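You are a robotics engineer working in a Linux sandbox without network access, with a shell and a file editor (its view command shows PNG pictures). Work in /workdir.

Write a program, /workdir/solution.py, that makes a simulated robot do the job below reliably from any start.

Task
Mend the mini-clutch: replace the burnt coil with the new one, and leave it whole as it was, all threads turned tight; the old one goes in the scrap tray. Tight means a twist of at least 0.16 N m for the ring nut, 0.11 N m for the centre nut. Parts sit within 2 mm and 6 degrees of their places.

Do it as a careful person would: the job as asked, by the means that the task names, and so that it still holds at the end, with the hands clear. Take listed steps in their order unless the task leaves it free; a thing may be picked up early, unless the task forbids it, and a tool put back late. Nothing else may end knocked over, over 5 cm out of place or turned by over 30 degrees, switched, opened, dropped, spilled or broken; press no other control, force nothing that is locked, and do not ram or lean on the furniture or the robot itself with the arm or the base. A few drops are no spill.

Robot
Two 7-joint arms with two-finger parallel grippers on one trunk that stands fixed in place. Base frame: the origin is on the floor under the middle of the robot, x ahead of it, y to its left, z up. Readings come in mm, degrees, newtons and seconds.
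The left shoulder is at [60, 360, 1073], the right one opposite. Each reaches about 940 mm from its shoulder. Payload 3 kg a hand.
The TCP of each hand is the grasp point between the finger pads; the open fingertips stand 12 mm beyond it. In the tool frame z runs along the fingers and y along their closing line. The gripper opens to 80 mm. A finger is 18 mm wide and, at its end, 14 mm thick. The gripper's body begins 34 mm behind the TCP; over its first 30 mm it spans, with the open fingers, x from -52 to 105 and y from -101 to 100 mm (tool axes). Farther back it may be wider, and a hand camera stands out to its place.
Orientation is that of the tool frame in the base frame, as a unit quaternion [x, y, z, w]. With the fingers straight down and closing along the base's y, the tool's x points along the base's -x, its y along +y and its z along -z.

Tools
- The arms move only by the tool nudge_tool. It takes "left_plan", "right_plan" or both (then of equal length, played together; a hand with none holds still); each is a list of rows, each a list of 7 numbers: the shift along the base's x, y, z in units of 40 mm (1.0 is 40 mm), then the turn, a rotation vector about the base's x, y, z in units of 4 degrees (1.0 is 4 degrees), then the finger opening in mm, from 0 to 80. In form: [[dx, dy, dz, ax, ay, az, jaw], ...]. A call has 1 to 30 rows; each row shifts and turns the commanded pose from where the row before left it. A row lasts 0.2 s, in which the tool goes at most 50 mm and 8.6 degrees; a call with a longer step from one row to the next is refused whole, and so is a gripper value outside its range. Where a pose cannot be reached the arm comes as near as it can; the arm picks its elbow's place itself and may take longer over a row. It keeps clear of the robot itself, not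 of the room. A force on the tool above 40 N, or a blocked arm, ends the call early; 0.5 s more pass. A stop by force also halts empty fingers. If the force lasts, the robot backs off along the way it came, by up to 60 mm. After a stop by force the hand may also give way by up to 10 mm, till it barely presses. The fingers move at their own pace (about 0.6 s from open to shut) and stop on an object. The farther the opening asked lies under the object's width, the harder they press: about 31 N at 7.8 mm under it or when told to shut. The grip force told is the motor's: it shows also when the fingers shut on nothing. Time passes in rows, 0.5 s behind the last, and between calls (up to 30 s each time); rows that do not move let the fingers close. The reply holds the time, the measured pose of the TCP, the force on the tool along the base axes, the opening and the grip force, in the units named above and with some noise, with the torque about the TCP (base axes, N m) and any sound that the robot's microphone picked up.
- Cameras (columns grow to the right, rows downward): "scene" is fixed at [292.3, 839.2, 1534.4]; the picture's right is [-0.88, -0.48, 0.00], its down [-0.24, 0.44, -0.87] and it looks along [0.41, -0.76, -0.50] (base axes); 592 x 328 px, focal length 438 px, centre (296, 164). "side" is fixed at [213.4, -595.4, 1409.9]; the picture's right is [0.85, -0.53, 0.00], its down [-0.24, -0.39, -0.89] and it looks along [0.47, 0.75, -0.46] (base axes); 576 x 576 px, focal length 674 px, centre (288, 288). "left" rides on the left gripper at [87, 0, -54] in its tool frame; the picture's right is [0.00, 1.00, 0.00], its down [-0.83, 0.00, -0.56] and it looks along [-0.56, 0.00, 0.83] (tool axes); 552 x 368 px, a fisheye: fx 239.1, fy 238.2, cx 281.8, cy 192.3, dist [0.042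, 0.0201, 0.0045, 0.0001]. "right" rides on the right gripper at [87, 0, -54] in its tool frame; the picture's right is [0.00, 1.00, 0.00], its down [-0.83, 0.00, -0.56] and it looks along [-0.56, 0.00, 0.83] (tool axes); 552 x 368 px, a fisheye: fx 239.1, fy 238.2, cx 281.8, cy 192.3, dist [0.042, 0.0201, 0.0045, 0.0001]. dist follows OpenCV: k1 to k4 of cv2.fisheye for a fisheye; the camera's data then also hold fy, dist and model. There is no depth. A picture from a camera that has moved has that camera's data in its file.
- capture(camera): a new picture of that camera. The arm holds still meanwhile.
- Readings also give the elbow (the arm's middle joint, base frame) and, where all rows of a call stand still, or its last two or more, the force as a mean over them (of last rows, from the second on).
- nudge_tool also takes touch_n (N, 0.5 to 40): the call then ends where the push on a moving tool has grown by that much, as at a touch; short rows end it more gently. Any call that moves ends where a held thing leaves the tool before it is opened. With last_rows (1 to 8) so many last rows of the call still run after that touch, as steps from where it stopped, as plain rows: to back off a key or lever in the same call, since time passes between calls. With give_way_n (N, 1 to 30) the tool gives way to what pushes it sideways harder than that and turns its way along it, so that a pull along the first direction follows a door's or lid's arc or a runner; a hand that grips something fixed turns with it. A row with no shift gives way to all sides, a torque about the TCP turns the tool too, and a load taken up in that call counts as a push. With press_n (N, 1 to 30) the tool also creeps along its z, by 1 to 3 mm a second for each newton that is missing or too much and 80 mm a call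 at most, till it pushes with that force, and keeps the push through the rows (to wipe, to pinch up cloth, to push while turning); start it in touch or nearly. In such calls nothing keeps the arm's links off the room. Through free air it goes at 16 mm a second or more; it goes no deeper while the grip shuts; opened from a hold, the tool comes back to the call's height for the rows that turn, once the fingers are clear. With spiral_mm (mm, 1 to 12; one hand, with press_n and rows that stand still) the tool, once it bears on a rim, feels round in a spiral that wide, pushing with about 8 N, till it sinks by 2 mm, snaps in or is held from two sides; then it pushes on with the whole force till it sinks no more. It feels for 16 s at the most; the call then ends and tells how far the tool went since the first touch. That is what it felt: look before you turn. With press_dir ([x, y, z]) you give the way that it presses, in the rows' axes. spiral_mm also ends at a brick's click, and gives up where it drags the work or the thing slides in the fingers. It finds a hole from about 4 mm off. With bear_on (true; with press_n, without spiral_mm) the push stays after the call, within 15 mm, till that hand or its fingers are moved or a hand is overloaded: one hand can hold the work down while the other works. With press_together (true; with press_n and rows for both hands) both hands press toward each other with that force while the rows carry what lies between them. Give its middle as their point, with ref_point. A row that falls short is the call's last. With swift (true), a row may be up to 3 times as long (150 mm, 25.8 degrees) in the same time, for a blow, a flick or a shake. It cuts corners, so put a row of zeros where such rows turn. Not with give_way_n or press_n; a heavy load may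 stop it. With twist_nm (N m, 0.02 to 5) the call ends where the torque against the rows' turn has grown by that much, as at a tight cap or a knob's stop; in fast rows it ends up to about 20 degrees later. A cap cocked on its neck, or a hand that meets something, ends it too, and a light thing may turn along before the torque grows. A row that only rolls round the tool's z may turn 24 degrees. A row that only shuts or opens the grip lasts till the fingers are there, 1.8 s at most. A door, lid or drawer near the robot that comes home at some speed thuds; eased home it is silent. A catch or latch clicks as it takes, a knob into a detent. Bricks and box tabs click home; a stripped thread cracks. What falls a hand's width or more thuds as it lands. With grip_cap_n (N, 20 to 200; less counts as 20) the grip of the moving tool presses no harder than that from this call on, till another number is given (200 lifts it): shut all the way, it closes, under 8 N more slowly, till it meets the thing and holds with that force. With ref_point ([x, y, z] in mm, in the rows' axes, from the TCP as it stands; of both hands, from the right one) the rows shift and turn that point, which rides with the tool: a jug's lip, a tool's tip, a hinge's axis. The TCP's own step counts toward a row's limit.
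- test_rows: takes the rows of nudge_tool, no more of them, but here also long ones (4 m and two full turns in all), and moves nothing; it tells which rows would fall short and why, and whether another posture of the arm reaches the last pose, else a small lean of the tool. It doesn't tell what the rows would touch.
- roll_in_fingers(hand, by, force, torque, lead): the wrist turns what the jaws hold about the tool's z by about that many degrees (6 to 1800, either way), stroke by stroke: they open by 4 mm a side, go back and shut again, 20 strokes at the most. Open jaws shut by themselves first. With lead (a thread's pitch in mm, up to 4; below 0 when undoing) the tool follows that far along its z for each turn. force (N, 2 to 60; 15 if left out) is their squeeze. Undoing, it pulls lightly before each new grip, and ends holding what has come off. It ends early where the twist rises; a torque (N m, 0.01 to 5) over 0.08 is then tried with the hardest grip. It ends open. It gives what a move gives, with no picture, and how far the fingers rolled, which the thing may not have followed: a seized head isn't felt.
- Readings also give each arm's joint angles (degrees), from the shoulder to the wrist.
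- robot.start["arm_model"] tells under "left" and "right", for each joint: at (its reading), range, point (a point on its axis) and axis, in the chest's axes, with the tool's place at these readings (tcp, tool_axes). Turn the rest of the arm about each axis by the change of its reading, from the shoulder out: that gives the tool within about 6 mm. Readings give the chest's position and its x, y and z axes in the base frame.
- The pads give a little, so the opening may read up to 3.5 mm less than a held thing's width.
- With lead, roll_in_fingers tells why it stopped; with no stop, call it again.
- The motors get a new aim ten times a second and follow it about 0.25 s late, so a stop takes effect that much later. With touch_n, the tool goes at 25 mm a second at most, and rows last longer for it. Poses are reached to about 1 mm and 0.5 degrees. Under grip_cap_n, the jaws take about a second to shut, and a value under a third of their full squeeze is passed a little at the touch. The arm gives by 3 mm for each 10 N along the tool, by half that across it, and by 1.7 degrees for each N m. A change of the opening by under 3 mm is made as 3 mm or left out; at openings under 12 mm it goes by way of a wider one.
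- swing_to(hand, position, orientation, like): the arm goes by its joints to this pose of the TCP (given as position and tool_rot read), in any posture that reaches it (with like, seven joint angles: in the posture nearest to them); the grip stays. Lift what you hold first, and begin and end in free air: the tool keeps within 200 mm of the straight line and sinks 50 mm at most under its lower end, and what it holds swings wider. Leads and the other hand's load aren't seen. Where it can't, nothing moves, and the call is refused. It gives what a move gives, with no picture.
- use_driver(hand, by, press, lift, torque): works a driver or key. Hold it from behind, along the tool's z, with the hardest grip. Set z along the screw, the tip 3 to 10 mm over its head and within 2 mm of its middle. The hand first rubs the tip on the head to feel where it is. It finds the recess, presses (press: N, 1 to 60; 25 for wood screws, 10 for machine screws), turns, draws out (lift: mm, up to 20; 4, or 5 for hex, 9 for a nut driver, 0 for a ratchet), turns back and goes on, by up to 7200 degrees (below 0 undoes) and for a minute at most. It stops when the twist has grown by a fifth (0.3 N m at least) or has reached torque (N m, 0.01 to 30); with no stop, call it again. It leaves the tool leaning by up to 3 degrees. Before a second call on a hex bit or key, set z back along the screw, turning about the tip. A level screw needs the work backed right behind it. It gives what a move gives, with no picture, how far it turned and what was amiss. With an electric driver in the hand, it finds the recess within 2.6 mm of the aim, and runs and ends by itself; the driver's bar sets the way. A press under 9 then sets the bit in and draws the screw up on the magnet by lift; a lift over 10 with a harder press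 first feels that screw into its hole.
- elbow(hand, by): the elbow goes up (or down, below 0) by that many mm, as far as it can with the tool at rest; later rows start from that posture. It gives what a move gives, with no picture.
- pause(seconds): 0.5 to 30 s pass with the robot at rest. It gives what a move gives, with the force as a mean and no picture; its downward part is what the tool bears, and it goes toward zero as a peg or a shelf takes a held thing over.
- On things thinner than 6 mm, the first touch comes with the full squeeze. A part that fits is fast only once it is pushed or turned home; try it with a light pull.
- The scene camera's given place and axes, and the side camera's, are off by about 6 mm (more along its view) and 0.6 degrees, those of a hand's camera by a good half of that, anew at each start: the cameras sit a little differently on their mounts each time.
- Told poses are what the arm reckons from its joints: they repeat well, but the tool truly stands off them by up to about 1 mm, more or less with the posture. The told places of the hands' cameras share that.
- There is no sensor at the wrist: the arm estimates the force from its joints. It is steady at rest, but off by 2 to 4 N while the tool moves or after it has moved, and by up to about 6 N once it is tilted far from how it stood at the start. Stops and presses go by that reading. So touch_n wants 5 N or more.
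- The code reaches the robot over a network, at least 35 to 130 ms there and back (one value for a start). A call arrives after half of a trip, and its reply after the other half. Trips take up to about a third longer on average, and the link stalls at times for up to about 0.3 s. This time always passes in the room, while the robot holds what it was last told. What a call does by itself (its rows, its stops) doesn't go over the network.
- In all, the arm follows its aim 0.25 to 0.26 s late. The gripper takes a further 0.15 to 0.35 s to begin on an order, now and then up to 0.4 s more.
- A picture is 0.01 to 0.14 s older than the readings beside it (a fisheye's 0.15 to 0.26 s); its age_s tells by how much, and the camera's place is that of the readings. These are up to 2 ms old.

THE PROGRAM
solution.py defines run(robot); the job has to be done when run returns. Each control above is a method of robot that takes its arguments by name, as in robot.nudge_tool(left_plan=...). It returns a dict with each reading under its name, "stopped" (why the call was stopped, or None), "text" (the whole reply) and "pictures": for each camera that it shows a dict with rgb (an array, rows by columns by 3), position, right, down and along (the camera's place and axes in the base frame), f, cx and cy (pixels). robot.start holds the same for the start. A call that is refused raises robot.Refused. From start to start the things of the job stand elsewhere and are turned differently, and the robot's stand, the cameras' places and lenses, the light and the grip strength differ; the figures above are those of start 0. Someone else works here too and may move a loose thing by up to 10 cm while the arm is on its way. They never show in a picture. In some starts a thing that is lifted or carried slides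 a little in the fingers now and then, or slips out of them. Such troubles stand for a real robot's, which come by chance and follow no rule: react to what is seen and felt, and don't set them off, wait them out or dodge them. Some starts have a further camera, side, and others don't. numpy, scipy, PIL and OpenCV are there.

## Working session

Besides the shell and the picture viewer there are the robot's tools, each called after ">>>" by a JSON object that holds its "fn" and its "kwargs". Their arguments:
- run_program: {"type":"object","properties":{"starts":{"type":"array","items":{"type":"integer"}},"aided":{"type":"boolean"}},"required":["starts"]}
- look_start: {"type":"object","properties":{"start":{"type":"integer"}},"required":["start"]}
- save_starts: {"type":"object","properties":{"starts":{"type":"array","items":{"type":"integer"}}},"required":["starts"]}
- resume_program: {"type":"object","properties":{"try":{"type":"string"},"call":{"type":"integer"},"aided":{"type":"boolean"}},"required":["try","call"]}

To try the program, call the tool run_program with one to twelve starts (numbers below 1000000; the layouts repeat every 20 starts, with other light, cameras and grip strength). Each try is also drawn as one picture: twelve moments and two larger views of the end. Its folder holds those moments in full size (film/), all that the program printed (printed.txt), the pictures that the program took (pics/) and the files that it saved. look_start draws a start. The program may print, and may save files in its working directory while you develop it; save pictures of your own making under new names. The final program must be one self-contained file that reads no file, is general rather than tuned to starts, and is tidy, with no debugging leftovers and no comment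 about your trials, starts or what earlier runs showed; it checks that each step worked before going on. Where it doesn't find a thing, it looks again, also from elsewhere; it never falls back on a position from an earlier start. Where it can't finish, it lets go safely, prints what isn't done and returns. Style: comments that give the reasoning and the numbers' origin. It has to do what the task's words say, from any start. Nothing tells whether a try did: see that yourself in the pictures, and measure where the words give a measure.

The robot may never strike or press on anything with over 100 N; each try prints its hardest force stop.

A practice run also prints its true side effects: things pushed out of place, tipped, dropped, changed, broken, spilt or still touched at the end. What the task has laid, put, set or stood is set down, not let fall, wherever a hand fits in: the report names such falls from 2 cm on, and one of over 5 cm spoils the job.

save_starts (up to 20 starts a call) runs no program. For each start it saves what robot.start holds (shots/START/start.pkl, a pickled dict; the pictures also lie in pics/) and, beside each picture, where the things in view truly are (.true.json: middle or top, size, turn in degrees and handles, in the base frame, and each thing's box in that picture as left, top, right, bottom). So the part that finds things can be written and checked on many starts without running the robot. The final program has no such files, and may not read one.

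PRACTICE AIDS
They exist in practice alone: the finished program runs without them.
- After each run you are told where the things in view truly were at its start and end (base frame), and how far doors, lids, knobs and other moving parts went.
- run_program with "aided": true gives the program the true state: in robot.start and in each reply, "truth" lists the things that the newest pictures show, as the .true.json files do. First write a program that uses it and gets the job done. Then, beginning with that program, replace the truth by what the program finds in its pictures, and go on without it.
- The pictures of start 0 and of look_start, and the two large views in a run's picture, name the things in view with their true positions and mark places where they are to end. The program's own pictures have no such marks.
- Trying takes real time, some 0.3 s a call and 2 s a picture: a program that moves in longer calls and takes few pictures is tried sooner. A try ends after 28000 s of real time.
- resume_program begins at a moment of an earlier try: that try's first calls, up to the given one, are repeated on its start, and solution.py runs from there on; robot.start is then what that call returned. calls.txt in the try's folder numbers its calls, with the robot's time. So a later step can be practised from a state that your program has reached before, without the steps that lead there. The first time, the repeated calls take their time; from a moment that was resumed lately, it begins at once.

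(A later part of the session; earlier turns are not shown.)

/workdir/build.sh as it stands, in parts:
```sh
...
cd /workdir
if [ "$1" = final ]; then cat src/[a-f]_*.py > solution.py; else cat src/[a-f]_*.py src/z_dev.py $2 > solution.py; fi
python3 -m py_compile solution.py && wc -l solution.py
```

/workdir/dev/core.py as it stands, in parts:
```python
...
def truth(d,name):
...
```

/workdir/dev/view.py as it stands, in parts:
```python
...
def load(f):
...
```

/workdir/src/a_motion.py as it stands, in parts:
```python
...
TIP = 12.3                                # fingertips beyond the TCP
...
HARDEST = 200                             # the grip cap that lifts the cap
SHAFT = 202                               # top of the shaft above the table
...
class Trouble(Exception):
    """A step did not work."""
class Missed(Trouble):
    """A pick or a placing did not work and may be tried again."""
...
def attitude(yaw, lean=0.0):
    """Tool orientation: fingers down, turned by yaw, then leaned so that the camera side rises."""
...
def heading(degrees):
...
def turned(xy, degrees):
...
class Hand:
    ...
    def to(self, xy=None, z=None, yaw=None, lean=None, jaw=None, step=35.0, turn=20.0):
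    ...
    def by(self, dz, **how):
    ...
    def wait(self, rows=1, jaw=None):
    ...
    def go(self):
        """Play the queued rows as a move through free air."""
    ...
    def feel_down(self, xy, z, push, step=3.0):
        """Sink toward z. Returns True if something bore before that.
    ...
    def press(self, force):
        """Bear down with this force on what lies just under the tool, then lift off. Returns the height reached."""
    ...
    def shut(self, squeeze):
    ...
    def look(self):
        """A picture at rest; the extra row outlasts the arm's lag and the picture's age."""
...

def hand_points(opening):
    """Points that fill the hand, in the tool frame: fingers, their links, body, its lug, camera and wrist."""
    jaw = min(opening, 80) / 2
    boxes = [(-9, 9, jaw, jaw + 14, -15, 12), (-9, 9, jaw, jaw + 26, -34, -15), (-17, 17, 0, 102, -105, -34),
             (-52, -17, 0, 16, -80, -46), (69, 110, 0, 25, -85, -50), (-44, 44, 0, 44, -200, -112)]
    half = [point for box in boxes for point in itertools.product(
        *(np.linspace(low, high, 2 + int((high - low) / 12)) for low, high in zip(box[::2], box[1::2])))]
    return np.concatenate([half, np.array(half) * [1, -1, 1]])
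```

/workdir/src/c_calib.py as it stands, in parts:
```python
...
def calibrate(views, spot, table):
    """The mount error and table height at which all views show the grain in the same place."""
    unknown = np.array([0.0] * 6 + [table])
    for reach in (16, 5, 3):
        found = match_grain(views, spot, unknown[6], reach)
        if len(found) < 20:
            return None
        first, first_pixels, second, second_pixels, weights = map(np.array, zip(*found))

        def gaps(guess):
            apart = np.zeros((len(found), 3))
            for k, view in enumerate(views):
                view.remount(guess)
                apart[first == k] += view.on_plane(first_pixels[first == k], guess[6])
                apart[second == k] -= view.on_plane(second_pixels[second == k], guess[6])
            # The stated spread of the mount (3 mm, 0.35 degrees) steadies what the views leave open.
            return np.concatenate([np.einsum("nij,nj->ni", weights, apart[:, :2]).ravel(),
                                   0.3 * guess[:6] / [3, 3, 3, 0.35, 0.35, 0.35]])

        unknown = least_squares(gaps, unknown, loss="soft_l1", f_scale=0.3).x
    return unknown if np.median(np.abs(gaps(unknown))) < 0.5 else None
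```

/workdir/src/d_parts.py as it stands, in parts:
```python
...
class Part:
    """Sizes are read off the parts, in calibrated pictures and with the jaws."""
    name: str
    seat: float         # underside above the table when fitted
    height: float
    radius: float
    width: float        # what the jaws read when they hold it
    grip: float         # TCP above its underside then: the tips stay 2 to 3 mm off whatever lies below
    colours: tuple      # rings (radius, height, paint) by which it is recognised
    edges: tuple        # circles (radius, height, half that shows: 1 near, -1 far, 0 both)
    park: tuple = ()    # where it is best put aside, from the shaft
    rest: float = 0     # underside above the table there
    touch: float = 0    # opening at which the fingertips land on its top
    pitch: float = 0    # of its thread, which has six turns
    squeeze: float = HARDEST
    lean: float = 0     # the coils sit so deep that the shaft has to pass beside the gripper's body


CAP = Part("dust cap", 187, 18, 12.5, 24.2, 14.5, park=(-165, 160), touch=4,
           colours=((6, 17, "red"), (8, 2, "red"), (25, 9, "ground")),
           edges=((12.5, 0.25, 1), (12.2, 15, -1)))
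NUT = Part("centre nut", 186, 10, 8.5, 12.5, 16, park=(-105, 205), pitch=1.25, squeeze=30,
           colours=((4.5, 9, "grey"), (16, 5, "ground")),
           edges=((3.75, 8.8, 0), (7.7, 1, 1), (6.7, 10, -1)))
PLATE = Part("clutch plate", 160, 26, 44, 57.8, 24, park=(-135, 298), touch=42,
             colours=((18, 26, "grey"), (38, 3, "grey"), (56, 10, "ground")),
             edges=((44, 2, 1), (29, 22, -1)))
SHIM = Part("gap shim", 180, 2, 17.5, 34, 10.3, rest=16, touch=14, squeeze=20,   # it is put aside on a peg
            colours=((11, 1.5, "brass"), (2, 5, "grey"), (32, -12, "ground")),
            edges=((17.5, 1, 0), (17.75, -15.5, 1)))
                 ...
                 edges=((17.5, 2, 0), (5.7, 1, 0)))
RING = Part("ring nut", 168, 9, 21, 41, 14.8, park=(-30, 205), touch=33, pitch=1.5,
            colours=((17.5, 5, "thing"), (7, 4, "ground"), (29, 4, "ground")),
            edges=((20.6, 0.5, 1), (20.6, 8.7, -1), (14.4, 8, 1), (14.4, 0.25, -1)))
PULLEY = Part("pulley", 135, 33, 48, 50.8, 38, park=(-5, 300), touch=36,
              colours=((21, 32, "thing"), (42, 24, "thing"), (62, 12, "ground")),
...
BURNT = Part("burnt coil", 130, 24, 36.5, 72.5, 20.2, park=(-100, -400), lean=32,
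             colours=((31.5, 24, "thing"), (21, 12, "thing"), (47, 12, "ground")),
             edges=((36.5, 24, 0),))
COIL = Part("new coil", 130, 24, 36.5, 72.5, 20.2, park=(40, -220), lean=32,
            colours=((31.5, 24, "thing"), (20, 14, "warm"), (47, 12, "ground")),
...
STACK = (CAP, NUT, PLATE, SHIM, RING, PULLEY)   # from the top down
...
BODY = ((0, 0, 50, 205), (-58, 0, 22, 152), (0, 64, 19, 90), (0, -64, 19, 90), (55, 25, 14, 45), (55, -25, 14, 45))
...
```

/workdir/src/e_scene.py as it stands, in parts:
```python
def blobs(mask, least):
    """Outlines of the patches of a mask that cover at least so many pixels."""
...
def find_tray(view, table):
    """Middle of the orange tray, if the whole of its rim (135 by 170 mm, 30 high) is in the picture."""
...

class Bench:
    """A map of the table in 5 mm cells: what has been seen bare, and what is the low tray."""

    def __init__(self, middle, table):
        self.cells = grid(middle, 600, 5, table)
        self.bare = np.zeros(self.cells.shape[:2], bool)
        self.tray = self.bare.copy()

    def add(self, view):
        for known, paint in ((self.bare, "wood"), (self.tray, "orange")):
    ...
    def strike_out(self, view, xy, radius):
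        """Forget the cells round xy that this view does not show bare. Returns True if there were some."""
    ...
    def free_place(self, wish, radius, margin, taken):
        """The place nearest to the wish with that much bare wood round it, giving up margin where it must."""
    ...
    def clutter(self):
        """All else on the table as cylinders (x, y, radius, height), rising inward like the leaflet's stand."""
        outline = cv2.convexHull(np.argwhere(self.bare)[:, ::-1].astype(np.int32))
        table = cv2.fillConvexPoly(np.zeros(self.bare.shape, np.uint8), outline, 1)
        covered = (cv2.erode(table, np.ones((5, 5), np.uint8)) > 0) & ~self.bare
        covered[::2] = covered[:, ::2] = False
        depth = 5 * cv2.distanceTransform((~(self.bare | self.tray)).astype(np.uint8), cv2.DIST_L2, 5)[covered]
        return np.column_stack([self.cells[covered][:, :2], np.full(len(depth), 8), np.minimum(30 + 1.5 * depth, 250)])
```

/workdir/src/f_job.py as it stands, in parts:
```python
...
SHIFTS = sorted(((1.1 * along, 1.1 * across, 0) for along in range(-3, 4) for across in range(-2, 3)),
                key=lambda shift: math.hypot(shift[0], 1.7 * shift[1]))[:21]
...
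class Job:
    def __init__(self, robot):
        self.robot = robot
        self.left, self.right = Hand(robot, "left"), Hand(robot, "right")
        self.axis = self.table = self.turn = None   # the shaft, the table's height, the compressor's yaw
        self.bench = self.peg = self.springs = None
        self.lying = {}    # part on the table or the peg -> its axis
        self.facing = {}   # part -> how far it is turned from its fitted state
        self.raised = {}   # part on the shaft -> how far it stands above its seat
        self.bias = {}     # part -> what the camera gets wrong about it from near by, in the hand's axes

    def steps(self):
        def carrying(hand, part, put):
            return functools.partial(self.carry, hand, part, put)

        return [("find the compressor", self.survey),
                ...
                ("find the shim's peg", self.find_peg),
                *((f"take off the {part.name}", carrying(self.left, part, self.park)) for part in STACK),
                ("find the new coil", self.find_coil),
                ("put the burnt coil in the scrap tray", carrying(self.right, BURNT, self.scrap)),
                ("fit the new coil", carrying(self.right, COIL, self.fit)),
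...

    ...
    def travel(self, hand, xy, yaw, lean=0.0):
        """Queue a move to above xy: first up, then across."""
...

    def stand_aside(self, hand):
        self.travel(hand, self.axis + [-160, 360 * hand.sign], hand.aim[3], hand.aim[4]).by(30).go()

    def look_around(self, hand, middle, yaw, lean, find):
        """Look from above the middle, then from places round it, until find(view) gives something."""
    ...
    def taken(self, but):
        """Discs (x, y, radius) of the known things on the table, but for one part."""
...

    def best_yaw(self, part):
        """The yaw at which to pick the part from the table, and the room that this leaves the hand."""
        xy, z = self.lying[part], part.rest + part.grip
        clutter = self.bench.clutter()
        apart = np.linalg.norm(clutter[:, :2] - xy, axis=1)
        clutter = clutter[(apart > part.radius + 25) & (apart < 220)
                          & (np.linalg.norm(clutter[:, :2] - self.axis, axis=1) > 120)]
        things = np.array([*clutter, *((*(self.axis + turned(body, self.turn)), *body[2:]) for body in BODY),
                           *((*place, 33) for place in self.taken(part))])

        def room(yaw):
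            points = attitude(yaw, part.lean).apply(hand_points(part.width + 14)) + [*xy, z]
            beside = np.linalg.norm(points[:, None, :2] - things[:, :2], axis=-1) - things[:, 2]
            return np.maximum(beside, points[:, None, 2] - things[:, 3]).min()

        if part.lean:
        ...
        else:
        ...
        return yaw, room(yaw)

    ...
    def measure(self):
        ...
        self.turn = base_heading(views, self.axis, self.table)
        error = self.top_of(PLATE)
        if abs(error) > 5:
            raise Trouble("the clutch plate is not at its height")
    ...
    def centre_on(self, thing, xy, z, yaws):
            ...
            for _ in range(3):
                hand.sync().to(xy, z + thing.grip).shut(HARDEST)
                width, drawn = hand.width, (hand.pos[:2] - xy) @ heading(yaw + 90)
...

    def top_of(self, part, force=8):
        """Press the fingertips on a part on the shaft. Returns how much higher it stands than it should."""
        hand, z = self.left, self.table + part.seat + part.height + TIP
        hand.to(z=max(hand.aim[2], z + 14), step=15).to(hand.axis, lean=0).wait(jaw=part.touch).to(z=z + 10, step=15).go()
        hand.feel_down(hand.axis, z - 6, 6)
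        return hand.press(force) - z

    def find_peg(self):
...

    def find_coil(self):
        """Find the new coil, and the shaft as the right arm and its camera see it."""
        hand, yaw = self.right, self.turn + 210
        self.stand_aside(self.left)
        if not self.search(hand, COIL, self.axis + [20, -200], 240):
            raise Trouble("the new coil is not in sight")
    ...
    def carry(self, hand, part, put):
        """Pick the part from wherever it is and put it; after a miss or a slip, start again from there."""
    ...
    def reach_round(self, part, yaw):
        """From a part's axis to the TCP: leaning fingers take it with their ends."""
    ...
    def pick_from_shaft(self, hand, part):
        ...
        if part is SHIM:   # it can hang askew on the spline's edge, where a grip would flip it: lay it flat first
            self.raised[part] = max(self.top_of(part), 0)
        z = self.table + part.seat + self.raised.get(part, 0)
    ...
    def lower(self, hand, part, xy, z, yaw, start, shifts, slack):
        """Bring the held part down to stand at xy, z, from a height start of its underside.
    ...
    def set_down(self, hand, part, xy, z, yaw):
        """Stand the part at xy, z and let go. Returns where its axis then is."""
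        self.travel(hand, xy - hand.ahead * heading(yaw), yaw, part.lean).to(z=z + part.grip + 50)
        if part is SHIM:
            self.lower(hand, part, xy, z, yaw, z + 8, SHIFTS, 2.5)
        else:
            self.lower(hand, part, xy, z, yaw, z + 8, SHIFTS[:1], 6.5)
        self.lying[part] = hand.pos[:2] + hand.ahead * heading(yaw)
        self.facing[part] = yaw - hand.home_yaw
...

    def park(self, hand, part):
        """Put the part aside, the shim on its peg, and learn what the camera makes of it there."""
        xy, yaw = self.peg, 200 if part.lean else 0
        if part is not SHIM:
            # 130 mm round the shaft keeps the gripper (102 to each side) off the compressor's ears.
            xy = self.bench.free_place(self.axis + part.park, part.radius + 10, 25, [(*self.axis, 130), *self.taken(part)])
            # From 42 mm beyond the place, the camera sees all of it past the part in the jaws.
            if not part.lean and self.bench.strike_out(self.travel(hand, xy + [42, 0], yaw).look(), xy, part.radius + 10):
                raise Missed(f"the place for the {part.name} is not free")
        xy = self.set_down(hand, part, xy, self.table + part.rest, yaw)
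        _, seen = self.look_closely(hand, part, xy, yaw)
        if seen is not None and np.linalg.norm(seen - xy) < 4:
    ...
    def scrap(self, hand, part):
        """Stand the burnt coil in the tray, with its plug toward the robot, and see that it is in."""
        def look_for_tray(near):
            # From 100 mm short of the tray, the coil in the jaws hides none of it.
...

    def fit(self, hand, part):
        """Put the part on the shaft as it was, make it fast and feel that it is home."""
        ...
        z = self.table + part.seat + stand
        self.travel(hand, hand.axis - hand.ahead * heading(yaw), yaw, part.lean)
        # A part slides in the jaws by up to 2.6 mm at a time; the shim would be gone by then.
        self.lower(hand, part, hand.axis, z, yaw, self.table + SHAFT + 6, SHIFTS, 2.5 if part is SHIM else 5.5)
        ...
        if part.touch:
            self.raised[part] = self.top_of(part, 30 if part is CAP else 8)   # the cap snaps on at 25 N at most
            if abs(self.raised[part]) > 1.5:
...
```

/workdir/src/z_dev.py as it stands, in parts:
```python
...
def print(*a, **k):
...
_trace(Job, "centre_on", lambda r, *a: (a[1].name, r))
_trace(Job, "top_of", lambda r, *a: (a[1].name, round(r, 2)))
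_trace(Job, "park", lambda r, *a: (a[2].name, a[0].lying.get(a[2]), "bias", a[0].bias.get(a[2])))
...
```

View /workdir/pics/bench.png

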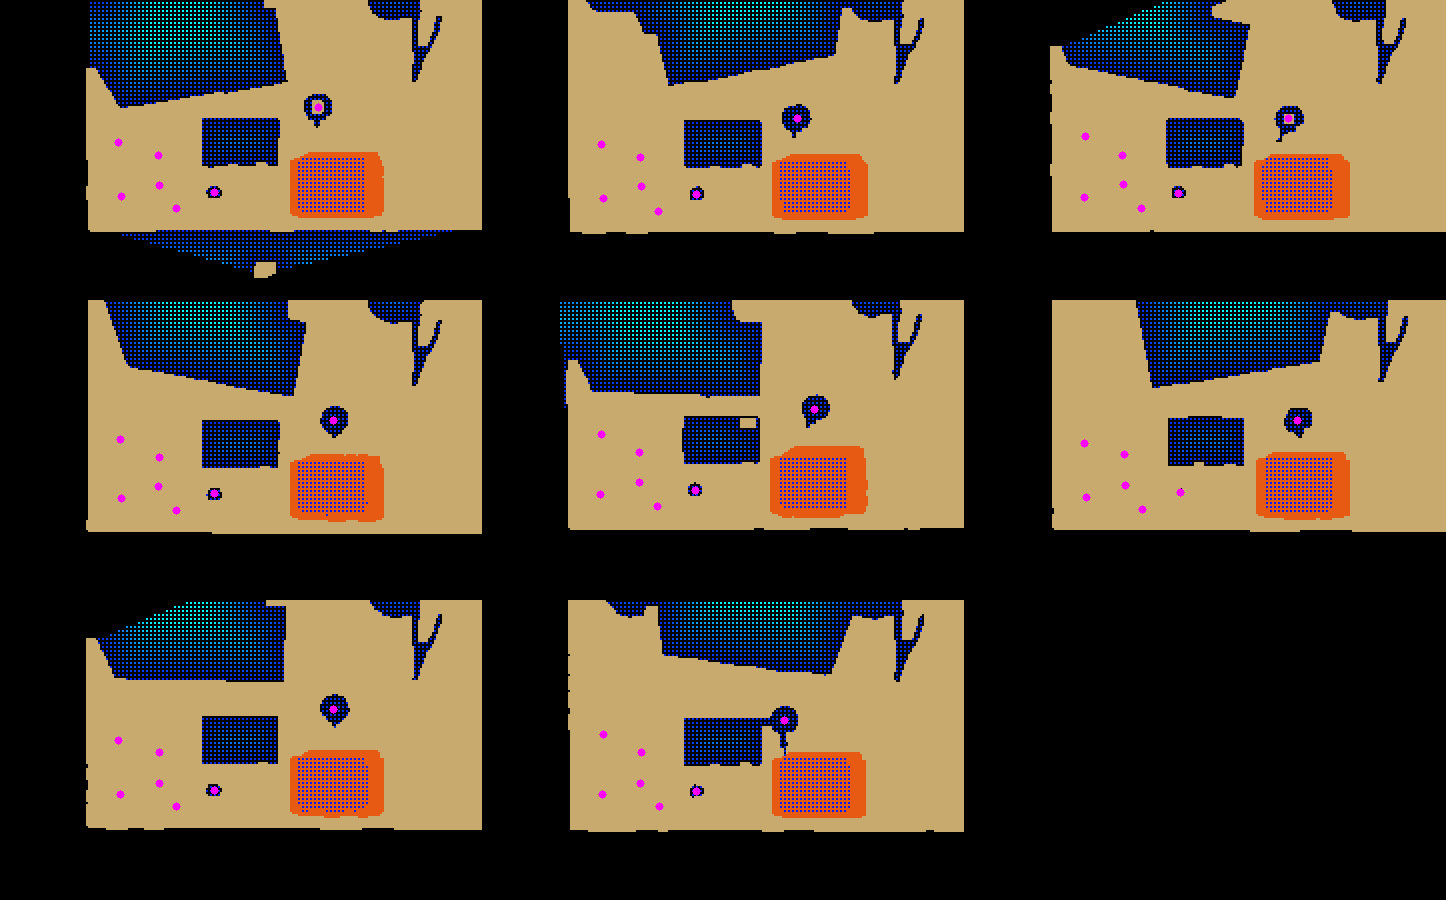

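```bash
cd /workdir; grep -n -B6 -A3 -m1 'stops so far' runs/035_start39/log.txt | cut -c1-420; echo; grep -n -B5 -A3 -m1 'stops so far' runs/035_start46/log.txt | cut -c1-420; echo; grep -n -B12 -A3 'lower new coil' runs/035_start35/log.txt | cut -c1-250;  grep -h 'lower new coil' runs/035*/log.txt
```

```text
59-   >> fit_edges [596.2  155.15] 1.11
60-   >> find_part shim's peg [596.2  155.15]
61-51 t=89.8 centre_on<find_peg  l n=20 d=[ -33.4    5.2 -220.7] jaw=35  p=[596.6, 154.7, 881.4] ypr=[-72.8  -0.    0.2] F=[-0.3, 0.7, 1.5] T=0.08 w=35.2 g=0.0  
62-52 t=92.0 feel_down<centre_on  l n=8 d=[  0.    0.  -22.8] jaw=35 {'touch_n': 7} p=[596.5, 155.0, 858.3] ypr=[-72.8  -0.    0.2] F=[0.7, -1.0, 0.8] T=0.12 w=35.2 g=0.1  
63-53 t=93.5 shut<centre_on  l n=2 d=[-0.3  0.2  0.4] jaw=0 {'grip_cap_n': 200} p=[594.7, 154.5, 859.3] ypr=[-72.9   0.    0. ] F=[-4.0, -0.4, 4.4] T=-0.16 w=18.7 g=38.9  
64-54 t=95.1 centre_on<find_peg  l n=1 d=[0. 0. 0.] jaw=35  p=[594.7, 154.5, 859.4] ypr=[-72.9   0.    0. ] F=[1.4, -0.6, 0.7] T=0.06 w=34.8 g=0.0  
65:55 t=96.5 shut<centre_on  l n=2 d=[-0.1  0.2 -0.7] jaw=0 {'grip_cap_n': 200} p=[594.4, 155.2, 858.0] ypr=[-73.    0.1  -0.1] F=[1.1, 0.0, 0.2] T=0.0 w=18.7 g=38.9 stopped in row 2 (left hand): the force on the tool passed its limit at 40 N (the readings are from after the stop); the commanded pose is now the mea ['stops so far: 1, the hardest at 40 N']
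66-56 t=97.5 centre_on<find_peg  l n=1 d=[0. 0. 0.] jaw=35  p=[594.4, 155.2, 858.0] ypr=[-73.    0.1  -0.1] F=[1.4, -0.2, 0.1] T=0.01 w=34.8 g=0.1  ['stops so far: 1, the hardest at 40 N']
67-57 t=99.5 centre_on<find_peg  l n=7 d=[ 0.2 -0.6 23.5] jaw=35  p=[594.4, 154.5, 881.5] ypr=[17.5 -0.1 -0.2] F=[0.3, 0.5, 0.6] T=0.04 w=34.8 g=0.0  ['stops so far: 1, the hardest at 40 N']
68-58 t=101.7 feel_down<centre_on  l n=8 d=[  0.    0.  -22.8] jaw=35 {'touch_n': 7} p=[594.6, 154.5, 858.3] ypr=[17.  -0.1 -0.2] F=[-0.2, -1.3, 1.9] T=0.1 w=34.8 g=0.1  ['stops so far: 1, the hardest at 40 N']

351-   >> lower pulley above 0.6
352-286 t=554.9 release<fit pulley l n=1 d=[0. 0. 0.] jaw=65  p=[719.5, 90.7, 1014.2] ypr=[0. 0. 0.] F=[-1.7, -1.1, 0.2] T=0.15 w=64.8 g=0.1  
353-287 t=557.0 top_of<fit pulley l n=5 d=[ 0.6  0.  16.7] jaw=36  p=[719.5, 90.6, 1030.7] ypr=[0. 0. 0.] F=[-0.3, 0.2, 0.6] T=-0.13 w=35.8 g=0.2  
354-288 t=559.0 feel_down<top_of pulley l n=6 d=[  0.   0. -16.] jaw=36 {'touch_n': 6} p=[719.5, 90.8, 1021.6] ypr=[ 0.1 -0.   0.1] F=[-0.2, -0.9, -0.2] T=-0.07 w=35.8 g=0.0 TOUCH 
355-289 t=560.3 feel_down<top_of pulley l n=4 d=[ 0.6 -0.1 -6.8] jaw=36 {'touch_n': 6} p=[719.4, 90.4, 1020.5] ypr=[0. 0. 0.] F=[0.0, 0.1, 0.0] T=-0.03 w=35.8 g=0.0 TOUCH 
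356:290 t=561.1 feel_down<top_of pulley l n=2 d=[ 0.7  0.3 -5.7] jaw=36 {'touch_n': 6} p=[719.3, 90.4, 1020.8] ypr=[0. 0. 0.] F=[0.0, -0.4, 0.5] T=-0.06 w=35.8 g=0.1 stopped in row 2 (left hand): the force on the tool passed its limit at 40 N (the readings are from after the stop); the commanded pose is now the mea ['stops so far: 1, the hardest at 40 N']
357-291 t=564.5 press<top_of pulley l n=14 d=[0. 0. 0.] jaw=36 {'press_n': 8} p=[719.2, 90.4, 1020.5] ypr=[ 0.  -0.1  0. ] F=[-1.6, 0.4, 8.5] T=-0.07 w=35.8 g=0.2  ['stops so far: 1, the hardest at 40 N']
358-292 t=565.9 press<top_of pulley l n=4 d=[ 0.   0.  17.6] jaw=36  p=[719.1, 90.5, 1033.5] ypr=[0. 0. 0.] F=[-1.6, -0.5, -0.6] T=0.03 w=35.8 g=0.0  ['stops so far: 1, the hardest at 40 N']
359-   >> top_of pulley -0.3

337-269 t=505.4 settle<grasp newcoil r n=2 d=[ 0.6 -0.1 -1.9] jaw=80  p=[790.8, -193.2, 882.7] ypr=[-172.8   31.8   -0.6] F=[0.9, 0.8, 1.3] T=0.0 w=79.9 g=0.1  
338-270 t=506.3 settle<grasp newcoil r n=2 d=[ 0.2 -0.4 -0.9] jaw=80  p=[791.2, -194.5, 882.6] ypr=[-172.8   31.8   -0.6] F=[0.5, 0.1, 1.1] T=0.03 w=79.9 g=0.0  
339-271 t=507.3 settle<grasp newcoil r n=2 d=[-0.2  0.9 -0.3] jaw=80  p=[790.9, -193.3, 881.6] ypr=[-172.8   31.8   -0.6] F=[0.5, -0.1, 0.7] T=0.05 w=79.9 g=0.0  
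340-272 t=508.3 settle<grasp newcoil r n=2 d=[ 0.1 -0.3  0.2] jaw=80  p=[790.9, -193.4, 881.6] ypr=[-172.8   31.8   -0.6] F=[0.6, -0.1, 0.7] T=0.04 w=79.9 g=0.2  
341-273 t=510.2 feel_down<grasp newcoil r n=7 d=[  0.1  -0.2 -20.9] jaw=80 {'touch_n': 7} p=[790.9, -193.7, 861.2] ypr=[-172.8   31.8   -0.6] F=[0.7, 0.8, 1.0] T=-0.1 w=79.9 g=0.1  
342-274 t=511.6 shut<clasp newcoil r n=2 d=[ 0.1  0.1 -0.5] jaw=0 {'grip_cap_n': 200} p=[791.4, -193.3, 860.8] ypr=[-173.    31.8   -0.6] F=[0.3, 0.8, 0.5] T=-0.09 w=72.9 g=36.9  
343-   >> grasp new coil ahead -6.11 w 72.9
344-275 t=513.0 pick_from_table<_carry2 newcoil r n=4 d=[ 0.  0. 50.] jaw=0  p=[791.8, -193.3, 910.2] ypr=[-173.    31.7   -0.5] F=[0.9, -0.1, -4.1] T=-0.05 w=72.9 g=36.9  
345-276 t=517.1 settle<lower newcoil r n=18 d=[-76.6 230.6 161. ] jaw=0  p=[715.1, 37.4, 1071.8] ypr=[-150.2   31.8   -0.3] F=[0.8, 0.3, -2.7] T=-0.04 w=72.9 g=37.5  
346-277 t=518.1 settle<lower newcoil r n=2 d=[-0.7 -0.5 -1.6] jaw=0  p=[714.2, 36.8, 1070.1] ypr=[-150.2   31.8   -0.3] F=[0.3, -0.1, -2.9] T=-0.04 w=72.9 g=36.7  
347-278 t=524.5 feel_down<lower newcoil r n=29 d=[  0.2   0.1 -85.4] jaw=0 {'touch_n': 9} p=[714.6, 37.1, 994.9] ypr=[-150.    31.8   -0.2] F=[1.0, 0.9, -0.3] T=-0.05 w=72.9 g=37.0 TOUCH 
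348-279 t=526.1 feel_down<lower newcoil r n=5 d=[ -0.2  -0.2 -10.2] jaw=0 {'touch_n': 9} p=[714.4, 37.0, 994.8] ypr=[-150.1   31.7   -0.1] F=[1.0, 0.9, -1.0] T=-0.09 w=72.9 g=37.1 TOUCH 
349:   >> lower new coil above 4.1
350-280 t=527.2 release<fit newcoil r n=1 d=[0. 0. 0.] jaw=80  p=[714.5, 37.0, 995.1] ypr=[-150.    31.8   -0.2] F=[0.6, 0.8, 1.3] T=-0.17 w=79.9 g=0.2  
351-281 t=531.8 stand_aside  r n=19 d=[-154.5 -357.1  137.7] jaw=80  p=[559.5, -320.7, 1131.5] ypr=[-150.4   31.7   -0.4] F=[-0.4, 0.9, 0.7] T=-0.13 w=79.9 g=0.1  
352-   >> best_yaw pulley [ 0.   30.26]
   >> lower new coil above -0.1
   >> lower new coil above -0.7
   >> lower new coil above -0.3
   >> lower new coil above -0.0
   >> lower new coil above 4.1
   >> lower new coil above -0.4
   >> lower new coil above -0.2
   >> lower new coil above -0.6
```

```bash
cd /workdir; cat > /tmp/m.py <<'E'
exec(open('/workdir/dev/core.py').read())
for run in ['runs/035_start35','runs/035_start42']:
    for f in sorted(glob.glob(run+'/c[0-9]*.pkl'))[1:]:
        d=pickle.load(open(f,'rb'))
        n=int(os.path.basename(f)[1:4])
        if n>235:
            t=truth(d,'new coil')
            if t: print(run,n,t)
E
python3 /tmp/m.py | cut -c1-250
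```

```text
runs/035_start35 241 {'name': 'new coil', 'centre': [784.0, -188.0, 852.0], 'size': [73.0, 103.0, 24.0], 'yaw': -112.0, 'tilt': 0, 'foot_top_z': [840.0, 864.0]}
runs/035_start35 244 {'name': 'new coil', 'centre': [784.0, -188.0, 852.0], 'size': [73.0, 103.0, 24.0], 'yaw': -112.0, 'tilt': 0, 'foot_top_z': [840.0, 864.0]}
runs/035_start35 246 {'name': 'new coil', 'centre': [784.0, -188.0, 852.0], 'size': [73.0, 103.0, 24.0], 'yaw': -112.0, 'tilt': 0, 'foot_top_z': [840.0, 864.0]}
runs/035_start35 255 {'name': 'new coil', 'centre': [784.0, -188.0, 852.0], 'size': [73.0, 103.0, 24.0], 'yaw': -112.0, 'tilt': 0, 'foot_top_z': [840.0, 864.0]}
runs/035_start35 262 {'name': 'new coil', 'centre': [784.0, -188.0, 852.0], 'size': [73.0, 103.0, 24.0], 'yaw': -112.0, 'tilt': 0, 'foot_top_z': [840.0, 864.0]}
runs/035_start35 265 {'name': 'new coil', 'centre': [784.0, -188.0, 852.0], 'size': [73.0, 103.0, 24.0], 'yaw': -112.0, 'tilt': 0, 'foot_top_z': [840.0, 864.0]}
runs/035_start35 267 {'name': 'new coil', 'centre': [784.0, -188.0, 852.0], 'size': [73.0, 103.0, 24.0], 'yaw': -112.0, 'tilt': 0, 'foot_top_z': [840.0, 864.0]}
runs/035_start35 284 {'name': 'new coil', 'centre': [705.0, 40.0, 982.0], 'size': [73.0, 103.0, 24.0], 'yaw': -89.0, 'tilt': 0, 'foot_top_z': [970.0, 994.0]}
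runs/035_start35 286 {'name': 'new coil', 'centre': [705.0, 40.0, 982.0], 'size': [73.0, 103.0, 24.0], 'yaw': -89.0, 'tilt': 0, 'foot_top_z': [970.0, 994.0]}
runs/035_start35 306 {'name': 'new coil', 'centre': [705.0, 40.0, 982.0], 'size': [73.0, 103.0, 24.0], 'yaw': -89.0, 'tilt': 0, 'foot_top_z': [970.0, 994.0]}
runs/035_start35 308 {'name': 'new coil', 'centre': [705.0, 40.0, 982.0], 'size': [73.0, 103.0, 24.0], 'yaw': -89.0, 'tilt': 0, 'foot_top_z': [970.0, 994.0]}
runs/035_start35 360 {'name': 'new coil', 'centre': [705.0, 40.0, 982.0], 'size': [73.0, 103.0, 24.0], 'yaw': -89.0, 'tilt': 0, 'foot_top_z': [970.0, 994.0]}
runs/035_start35 362 {'name': 'new coil', 'centre': [705.0, 40.0, 982.0], 'size': [73.0, 103.0, 24.0], 'yaw': -89.0, 'tilt': 0, 'foot_top_z': [970.0, 994.0]}
runs/035_start35 383 {'name': 'new coil', 'centre': [705.0, 40.0, 982.0], 'size': [73.0, 103.0, 24.0], 'yaw': -89.0, 'tilt': 0, 'foot_top_z': [970.0, 994.0]}
runs/035_start35 385 {'name': 'new coil', 'centre': [705.0, 40.0, 982.0], 'size': [73.0, 103.0, 24.0], 'yaw': -89.0, 'tilt': 0, 'foot_top_z': [970.0, 994.0]}
runs/035_start42 237 {'name': 'new coil', 'centre': [783.0, -143.0, 852.0], 'size': [73.0, 103.0, 24.0], 'yaw': -87.0, 'tilt': 0, 'foot_top_z': [840.0, 864.0]}
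runs/035_start42 240 {'name': 'new coil', 'centre': [783.0, -143.0, 852.0], 'size': [73.0, 103.0, 24.0], 'yaw': -87.0, 'tilt': 0, 'foot_top_z': [840.0, 864.0]}
runs/035_start42 242 {'name': 'new coil', 'centre': [783.0, -143.0, 852.0], 'size': [73.0, 103.0, 24.0], 'yaw': -87.0, 'tilt': 0, 'foot_top_z': [840.0, 864.0]}
runs/035_start42 260 {'name': 'new coil', 'centre': [705.0, 90.0, 982.0], 'size': [73.0, 103.0, 24.0], 'yaw': -89.0, 'tilt': 0, 'foot_top_z': [970.0, 994.0]}
runs/035_start42 262 {'name': 'new coil', 'centre': [705.0, 90.0, 982.0], 'size': [73.0, 103.0, 24.0], 'yaw': -89.0, 'tilt': 0, 'foot_top_z': [970.0, 994.0]}
runs/035_start42 281 {'name': 'new coil', 'centre': [705.0, 90.0, 982.0], 'size': [73.0, 103.0, 24.0], 'yaw': -89.0, 'tilt': 0, 'foot_top_z': [970.0, 994.0]}
runs/035_start42 283 {'name': 'new coil', 'centre': [705.0, 90.0, 982.0], 'size': [73.0, 103.0, 24.0], 'yaw': -89.0, 'tilt': 0, 'foot_top_z': [970.0, 994.0]}
runs/035_start42 335 {'name': 'new coil', 'centre': [705.0, 90.0, 982.0], 'size': [73.0, 103.0, 24.0], 'yaw': -89.0, 'tilt': 0, 'foot_top_z': [970.0, 994.0]}
runs/035_start42 337 {'name': 'new coil', 'centre': [705.0, 90.0, 982.0], 'size': [73.0, 103.0, 24.0], 'yaw': -89.0, 'tilt': 0, 'foot_top_z': [970.0, 994.0]}
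runs/035_start42 358 {'name': 'new coil', 'centre': [705.0, 90.0, 982.0], 'size': [73.0, 103.0, 24.0], 'yaw': -89.0, 'tilt': 0, 'foot_top_z': [970.0, 994.0]}
runs/035_start42 360 {'name': 'new coil', 'centre': [705.0, 90.0, 982.0], 'size': [73.0, 103.0, 24.0], 'yaw': -89.0, 'tilt': 0, 'foot_top_z': [970.0, 994.0]}
runs/035_start42 382 {'name': 'new coil', 'centre': [705.0, 90.0, 982.0], 'size': [73.0, 103.0, 24.0], 'yaw': -89.0, 'tilt': 0, 'foot_top_z': [970.0, 994.0]}
runs/035_start42 384 {'name': 'new coil', 'centre': [705.0, 90.0, 982.0], 'size': [73.0, 103.0, 24.0], 'yaw': -89.0, 'tilt': 0, 'foot_top_z': [970.0, 994.0]}
runs/035_start42 428 {'name': 'new coil', 'centre': [705.0, 90.0, 982.0], 'size': [73.0, 103.0, 24.0], 'yaw': -89.0, 'tilt': 0, 'foot_top_z': [970.0, 994.0]}
runs/035_start42 430 {'name': 'new coil', 'centre': [705.0, 90.0, 982.0], 'size': [73.0, 103.0, 24.0], 'yaw': -89.0, 'tilt': 0, 'foot_top_z': [970.0, 994.0]}
```

```bash
cd /workdir; cp -r src src_old2; python3 - <<'E'
import re
def sub(path, old, new, count=1):
    s=open(path).read(); assert s.count(old)>=1,(path,old); open(path,'w').write(s.replace(old,new,count))
d='src/d_parts.py'; e='src/e_scene.py'; f='src/f_job.py'
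sub(d,'park=(-165, 160)','park=(-125, 305)')
sub(d,'park=(-105, 205)','park=(-135, 235)')
sub(d,'park=(-135, 298)','park=(-25, 305)')
sub(d,'park=(-30, 205)','park=(-85, 165)')
sub(d,'park=(-5, 300)','park=(5, 195)')
sub(d,'''    park: tuple = ()    # where it is best put aside, from the shaft
''','''    park: tuple = ()    # where it is best put aside, from the shaft: first off goes farthest, so none passes over another
''')
sub(d,'park=(40, -220), lean=32,','park=(40, -220), touch=54, lean=32,')
sub(e,'''        outline = cv2.convexHull(np.argwhere(self.bare)[:, ::-1].astype(np.int32))
        table = cv2.fillConvexPoly(np.zeros(self.bare.shape, np.uint8), outline, 1)
''','''        stretches = blobs(self.bare | self.tray, 0)   # the largest is the table; the floor can look like wood
        outline = cv2.convexHull(max(stretches, key=cv2.contourArea).astype(np.int32))
        table = cv2.fillConvexPoly(np.zeros(self.bare.shape, np.uint8), outline, 1)
''')
sub(f,'''        self.bench = self.peg = self.springs = None
''','''        self.bench = self.peg = self.tray = self.springs = None
''')
sub(f,'''                *((f"take off the {part.name}", carrying(self.left, part, self.park)) for part in STACK),
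                ("find the new coil", self.find_coil),
''','''                *((f"take off the {part.name}", functools.partial(self.take_off, part)) for part in STACK),
                ("clear the left hand", functools.partial(self.stand_aside, self.left)),
                ("find the scrap tray", self.find_tray),
                ("find the new coil", self.find_coil),
''')
sub(f,'''    def stand_aside(self, hand):
''','''    def ferry(self, hand, xy, yaw):
        """Queue a move of the held part to above xy, no higher than need be, so that a fall would be short."""
        part, things = hand.held, self.things(hand.held)
        rim = np.array([[*(part.radius * heading(angle)), -part.grip] for angle in range(0, 360, 30)])
        goal = xy - hand.ahead * heading(yaw)
        stops = np.linspace([*hand.aim[:2], hand.aim[3]], [*goal, yaw], 2 + int(np.linalg.norm(goal - hand.aim[:2]) / 35))
        heights = []
        for *place, turn in stops:
            points = np.concatenate([attitude(turn, part.lean).apply(hand_points(part.width)), rim])
            beside, above = gaps(points + [*place, 0], things)
            # 50 mm pass over any loose thing; 35 mm to the side cover one leg of the way, and a coil's plug.
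            heights.append(max(part.grip + 50, 10 - above[beside < 35].min(initial=0)))
        heights = np.minimum(np.maximum.accumulate(heights), np.maximum.accumulate(heights[::-1])[::-1])   # no dips
        for (*place, turn), height in zip(stops[1:], np.maximum(heights[:-1], heights[1:])):
            if abs(self.table + height - hand.aim[2]) > 1:
                hand.to(z=self.table + height)
            hand.to(place, yaw=turn)
        return hand

    def stand_aside(self, hand):
''')
sub(f,'''    def best_yaw(self, part):
        """The yaw at which to pick the part from the table, and the room that this leaves the hand."""
        xy, z = self.lying[part], part.rest + part.grip
        clutter = self.bench.clutter()
        apart = np.linalg.norm(clutter[:, :2] - xy, axis=1)
        clutter = clutter[(apart > part.radius + 25) & (apart < 220)
                          & (np.linalg.norm(clutter[:, :2] - self.axis, axis=1) > 120)]
        things = np.array([*clutter, *((*(self.axis + turned(body, self.turn)), *body[2:]) for body in BODY),
                           *((*place, 33) for place in self.taken(part))])

        def room(yaw):
            points = attitude(yaw, part.lean).apply(hand_points(part.width + 14)) + [*xy, z]
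            beside = np.linalg.norm(points[:, None, :2] - things[:, :2], axis=-1) - things[:, 2]
            return np.maximum(beside, points[:, None, 2] - things[:, 3]).min()
''','''    def things(self, but):
        """All that stands on the table, but for one part, as upright cylinders (x, y, radius, height)."""
        clutter = self.bench.clutter()
        for xy, radius in ((self.axis, 120), (self.lying.get(but, self.axis), but.radius + 25)):
            clutter = clutter[np.linalg.norm(clutter[:, :2] - xy, axis=1) > radius]
        return np.array([*clutter, *((*(self.axis + turned(body, self.turn)), *body[2:]) for body in BODY),
                         *((*place, 33) for place in self.taken(but))])

    def best_yaw(self, part):
        """The yaw at which to pick the part from the table, and the room that this leaves the hand."""
        tcp, things = [*self.lying[part], part.rest + part.grip], self.things(part)

        def room(yaw):
            return np.maximum(*gaps(attitude(yaw, part.lean).apply(hand_points(part.width + 14)) + tcp, things)).min(initial=50)
''')
sub(e,'''class Bench:
''','''def gaps(points, things):
    """How far each point is beside, and how far above, each of the cylinders (x, y, radius, height) near by."""
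    things = things[np.linalg.norm(things[:, :2] - points[:, :2].mean(0), axis=1) < 250]
    return np.linalg.norm(points[:, None, :2] - things[:, :2], axis=-1) - things[:, 2], points[:, None, 2] - things[:, 3]


class Bench:
''')
sub('src/c_calib.py','def gaps(guess)','def misfit(guess)'); sub('src/c_calib.py','least_squares(gaps','least_squares(misfit'); sub('src/c_calib.py','np.abs(gaps(','np.abs(misfit(')
sub(f,'''        error = self.top_of(PLATE)
''','''        error = self.top_of(hand, PLATE)
''')
sub(f,'''.to(xy, z + thing.grip).shut(HARDEST)''','''.to(xy, z + thing.grip).shut(30)''')
sub(f,'''    def top_of(self, part, force=8):
        """Press the fingertips on a part on the shaft. Returns how much higher it stands than it should."""
        hand, z = self.left, self.table + part.seat + part.height + TIP
        hand.to(z=max(hand.aim[2], z + 14), step=15).to(hand.axis, lean=0).wait(jaw=part.touch).to(z=z + 10, step=15).go()
        hand.feel_down(hand.axis, z - 6, 6)
        return hand.press(force) - z
''','''    def top_of(self, hand, part, force=8):
        """Press the fingertips on a part on the shaft. Returns how much higher it stands than it should."""
        xy = hand.axis + self.reach_round(part, hand.aim[3])
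        z = self.table + part.seat + part.height + tip_depth(part.lean)
        hand.to(z=max(hand.aim[2], z + 14), step=15).to(xy, lean=part.lean).wait(jaw=part.touch).to(z=z + 10, step=15).go()
        hand.feel_down(xy, z - 6, 6, step=2)
        return hand.press(force) - z
''')
sub('src/a_motion.py','''def hand_points(opening):''','''def tip_depth(lean):
    """How far the fingertips reach below the TCP; they are 18 mm wide, less their rounded corners."""
    return TIP * math.cos(math.radians(lean)) + 8 * abs(math.sin(math.radians(lean)))


def hand_points(opening):''')
sub(f,'''    def find_coil(self):
        """Find the new coil, and the shaft as the right arm and its camera see it."""
        hand, yaw = self.right, self.turn + 210
        self.stand_aside(self.left)
''','''    def find_tray(self):
        seen = self.bench.cells[self.bench.tray][:, :2]
        near = np.median(seen, axis=0) if len(seen) else self.axis + [0, -250]
        self.tray = self.look_around(self.right, near, 200, BURNT.lean, lambda view: find_tray(view, self.table))
        if self.tray is None:
            raise Trouble("the scrap tray is not in sight")

    def find_coil(self):
        """Find the new coil, and the shaft as the right arm and its camera see it."""
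        hand, yaw = self.right, self.turn + 210
''')
sub(f,'''max(self.top_of(part), 0)''','''max(self.top_of(hand, part), 0)''')
sub(f,'''        self.travel(hand, xy - hand.ahead * heading(yaw), yaw, part.lean).to(z=z + part.grip + 50)
        if part is SHIM:
            self.lower(hand, part, xy, z, yaw, z + 8, SHIFTS, 2.5)
        else:
            self.lower(hand, part, xy, z, yaw, z + 8, SHIFTS[:1], 6.5)
''','''        self.ferry(hand, xy, yaw).to(z=z + part.grip + 50)
        if part is SHIM:
            self.lower(hand, part, xy, z, yaw, z + 8, SHIFTS, 2.5)
        else:   # by feel from above the height of anything that may have been put there
            self.lower(hand, part, xy, z, yaw, z + 38, SHIFTS[:1], 6.5)
''')
sub(f,'''    def park(self, hand, part):
        """Put the part aside, the shim on its peg, and learn what the camera makes of it there."""
        xy, yaw = self.peg, 200 if part.lean else 0
        if part is not SHIM:
            # 130 mm round the shaft keeps the gripper (102 to each side) off the compressor's ears.
            xy = self.bench.free_place(self.axis + part.park, part.radius + 10, 25, [(*self.axis, 130), *self.taken(part)])
            # From 42 mm beyond the place, the camera sees all of it past the part in the jaws.
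            if not part.lean and self.bench.strike_out(self.travel(hand, xy + [42, 0], yaw).look(), xy, part.radius + 10):
                raise Missed(f"the place for the {part.name} is not free")
        xy = self.set_down(hand, part, xy, self.table + part.rest, yaw)
''','''    def place_for(self, part):
        if part is SHIM:
            return self.peg
        # 120 mm round the shaft keeps the gripper (102 to each side) off the compressor's ears.
        return self.bench.free_place(self.axis + part.park, part.radius + 10, 20, [(*self.axis, 120), *self.taken(part)])

    def take_off(self, part):
        """See that a place is free for the part, then bring it there."""
        for _ in range(0 if part is SHIM else 4):
            xy = self.place_for(part)
            if not self.bench.strike_out(self.travel(self.left, xy + [42, 0], 0).look(), xy, part.radius + 10):
                break
        self.carry(self.left, part, self.park)

    def park(self, hand, part):
        """Put the part aside, the shim on its peg, and learn what the camera makes of it there."""
        yaw = 200 if part.lean else 0
        xy = self.set_down(hand, part, self.place_for(part), self.table + part.rest, yaw)
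''')
s=open(f).read()
a=s.index('        def look_for_tray(near):'); b=s.index('    def fit(self, hand, part):')
s=s[:a]+'''        xy = self.set_down(hand, part, self.tray + 19 * heading(20), self.table + 4, 200)
        self.find_tray()
        if np.linalg.norm(self.tray - xy) > 40:
            raise Missed("the burnt coil is not in the tray")

'''+s[b:]
open(f,'w').write(s)
sub(f,'''        self.travel(hand, hand.axis - hand.ahead * heading(yaw), yaw, part.lean)
        # A part''','''        self.ferry(hand, hand.axis, yaw)
        # A part''')
sub(f,'self.top_of(part, 30 if','self.top_of(hand, part, 30 if')
sub('src/z_dev.py','(a[1].name, round(r, 2)))','(a[2].name, round(r, 2)))')
E
cat > /tmp/m.py <<'E'
exec(open('/workdir/dev/core.py').read())
class R: pass
for run in sorted(glob.glob('runs/035_*')):
    st=pickle.load(open(sorted(glob.glob(run+'/state_*'))[0],'rb'))
    r=R(); r.start=pickle.load(open(run+'/c000_start.pkl','rb')); job=Job(r)
    job.bench=Bench(np.zeros(2),0); job.bench.__dict__.update(st['bench'])
    for k in ('axis','table','turn','peg'): setattr(job,k,st[k])
    out=[]
    for p in STACK:
        xy=job.place_for(p); h=job.left; h.held=p; h.rows=[]; h.aim=np.array([*job.axis,job.table+SHAFT+10+p.grip,85 if p.pitch else 0,0]); h.aim_rot=attitude(*h.aim[3:])
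        t=time.time(); job.ferry(h,xy,0); t=time.time()-t
        way=np.cumsum(np.array(h.rows)[:,:3]*40,0)
        if run.endswith('21'): print(p.name,round(t,2),[(int(np.hypot(*w[:2])),int(w[2]+SHAFT+10)) for w in way])
        job.lying[p]=xy; out.append((xy-job.axis).round().tolist())
    print(out,[np.round(job.best_yaw(p)).tolist() for p in STACK])
E
python3 /tmp/m.py
```

```text
dust cap 0.14 [(0, 215), (32, 215), (65, 215), (98, 215), (98, 212), (131, 212), (131, 189), (131, 166), (163, 166), (196, 166), (196, 137), (196, 108), (196, 79), (196, 50), (229, 50), (262, 50), (295, 50), (327, 50)]
centre nut 0.09 [(0, 215), (16, 215), (33, 215), (50, 215), (67, 215), (84, 215), (101, 215), (101, 211), (117, 211), (134, 211), (134, 188), (134, 165), (151, 165), (168, 165), (185, 165), (202, 165), (202, 136), (202, 107), (202, 78), (202, 50), (219, 50), (235, 50), (252, 50), (269, 50)]
clutch plate 0.16 [(0, 215), (33, 215), (67, 215), (101, 215), (134, 215), (134, 195), (134, 176), (168, 176), (168, 157), (202, 157), (202, 130), (202, 103), (202, 76), (202, 50), (236, 50), (269, 50), (303, 50)]
gap shim 0.07 [(0, 216), (28, 216), (56, 216), (84, 216), (112, 216), (112, 193), (112, 170), (140, 170)]
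ring nut 0.1 [(0, 215), (15, 215), (30, 215), (46, 215), (61, 215), (76, 215), (92, 215), (107, 215), (122, 215), (122, 185), (138, 185), (153, 185), (153, 166), (168, 166), (184, 166)]
pulley 0.15 [(0, 215), (32, 215), (64, 215), (96, 215), (128, 215), (160, 215), (160, 191), (160, 167), (160, 143), (193, 143)]
[[-127.0, 303.0], [-137.0, 233.0], [-27.0, 303.0], [-124.0, 65.0], [-87.0, 163.0], [13.0, 193.0]] [[0.0, 16.0], [0.0, 17.0], [-15.0, 19.0], [-15.0, 15.0], [15.0, 16.0], [15.0, 16.0]]
[[-127.0, 305.0], [-137.0, 235.0], [-27.0, 305.0], [-125.0, 65.0], [-87.0, 165.0], [33.0, 195.0]] [[0.0, 16.0], [0.0, 17.0], [0.0, 22.0], [-15.0, 16.0], [15.0, 16.0], [15.0, 23.0]]
[[-124.0, 304.0], [-134.0, 234.0], [-24.0, 304.0], [-125.0, 66.0], [-84.0, 164.0], [41.0, 194.0]] [[0.0, 16.0], [0.0, 17.0], [0.0, 25.0], [-15.0, 16.0], [15.0, 16.0], [0.0, 18.0]]
[[-127.0, 304.0], [-137.0, 234.0], [-27.0, 304.0], [-125.0, 65.0], [-87.0, 164.0], [38.0, 199.0]] [[0.0, 16.0], [0.0, 17.0], [0.0, 23.0], [-15.0, 15.0], [15.0, 16.0], [0.0, 20.0]]
[[-127.0, 305.0], [-137.0, 235.0], [-27.0, 305.0], [-125.0, 65.0], [-87.0, 165.0], [33.0, 195.0]] [[0.0, 16.0], [0.0, 17.0], [0.0, 22.0], [-15.0, 15.0], [15.0, 16.0], [15.0, 23.0]]
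[[-126.0, 303.0], [-136.0, 233.0], [-26.0, 303.0], [-125.0, 65.0], [-86.0, 163.0], [39.0, 198.0]] [[0.0, 16.0], [0.0, 17.0], [0.0, 23.0], [-15.0, 16.0], [15.0, 16.0], [0.0, 20.0]]
[[-126.0, 303.0], [-136.0, 233.0], [-26.0, 303.0], [-125.0, 65.0], [-86.0, 163.0], [39.0, 198.0]] [[0.0, 16.0], [0.0, 17.0], [0.0, 23.0], [-15.0, 16.0], [15.0, 16.0], [0.0, 19.0]]
[[-124.0, 304.0], [-134.0, 234.0], [-24.0, 304.0], [-125.0, 65.0], [-84.0, 164.0], [41.0, 194.0]] [[0.0, 16.0], [0.0, 17.0], [0.0, 25.0], [-15.0, 16.0], [15.0, 16.0], [0.0, 18.0]]
```

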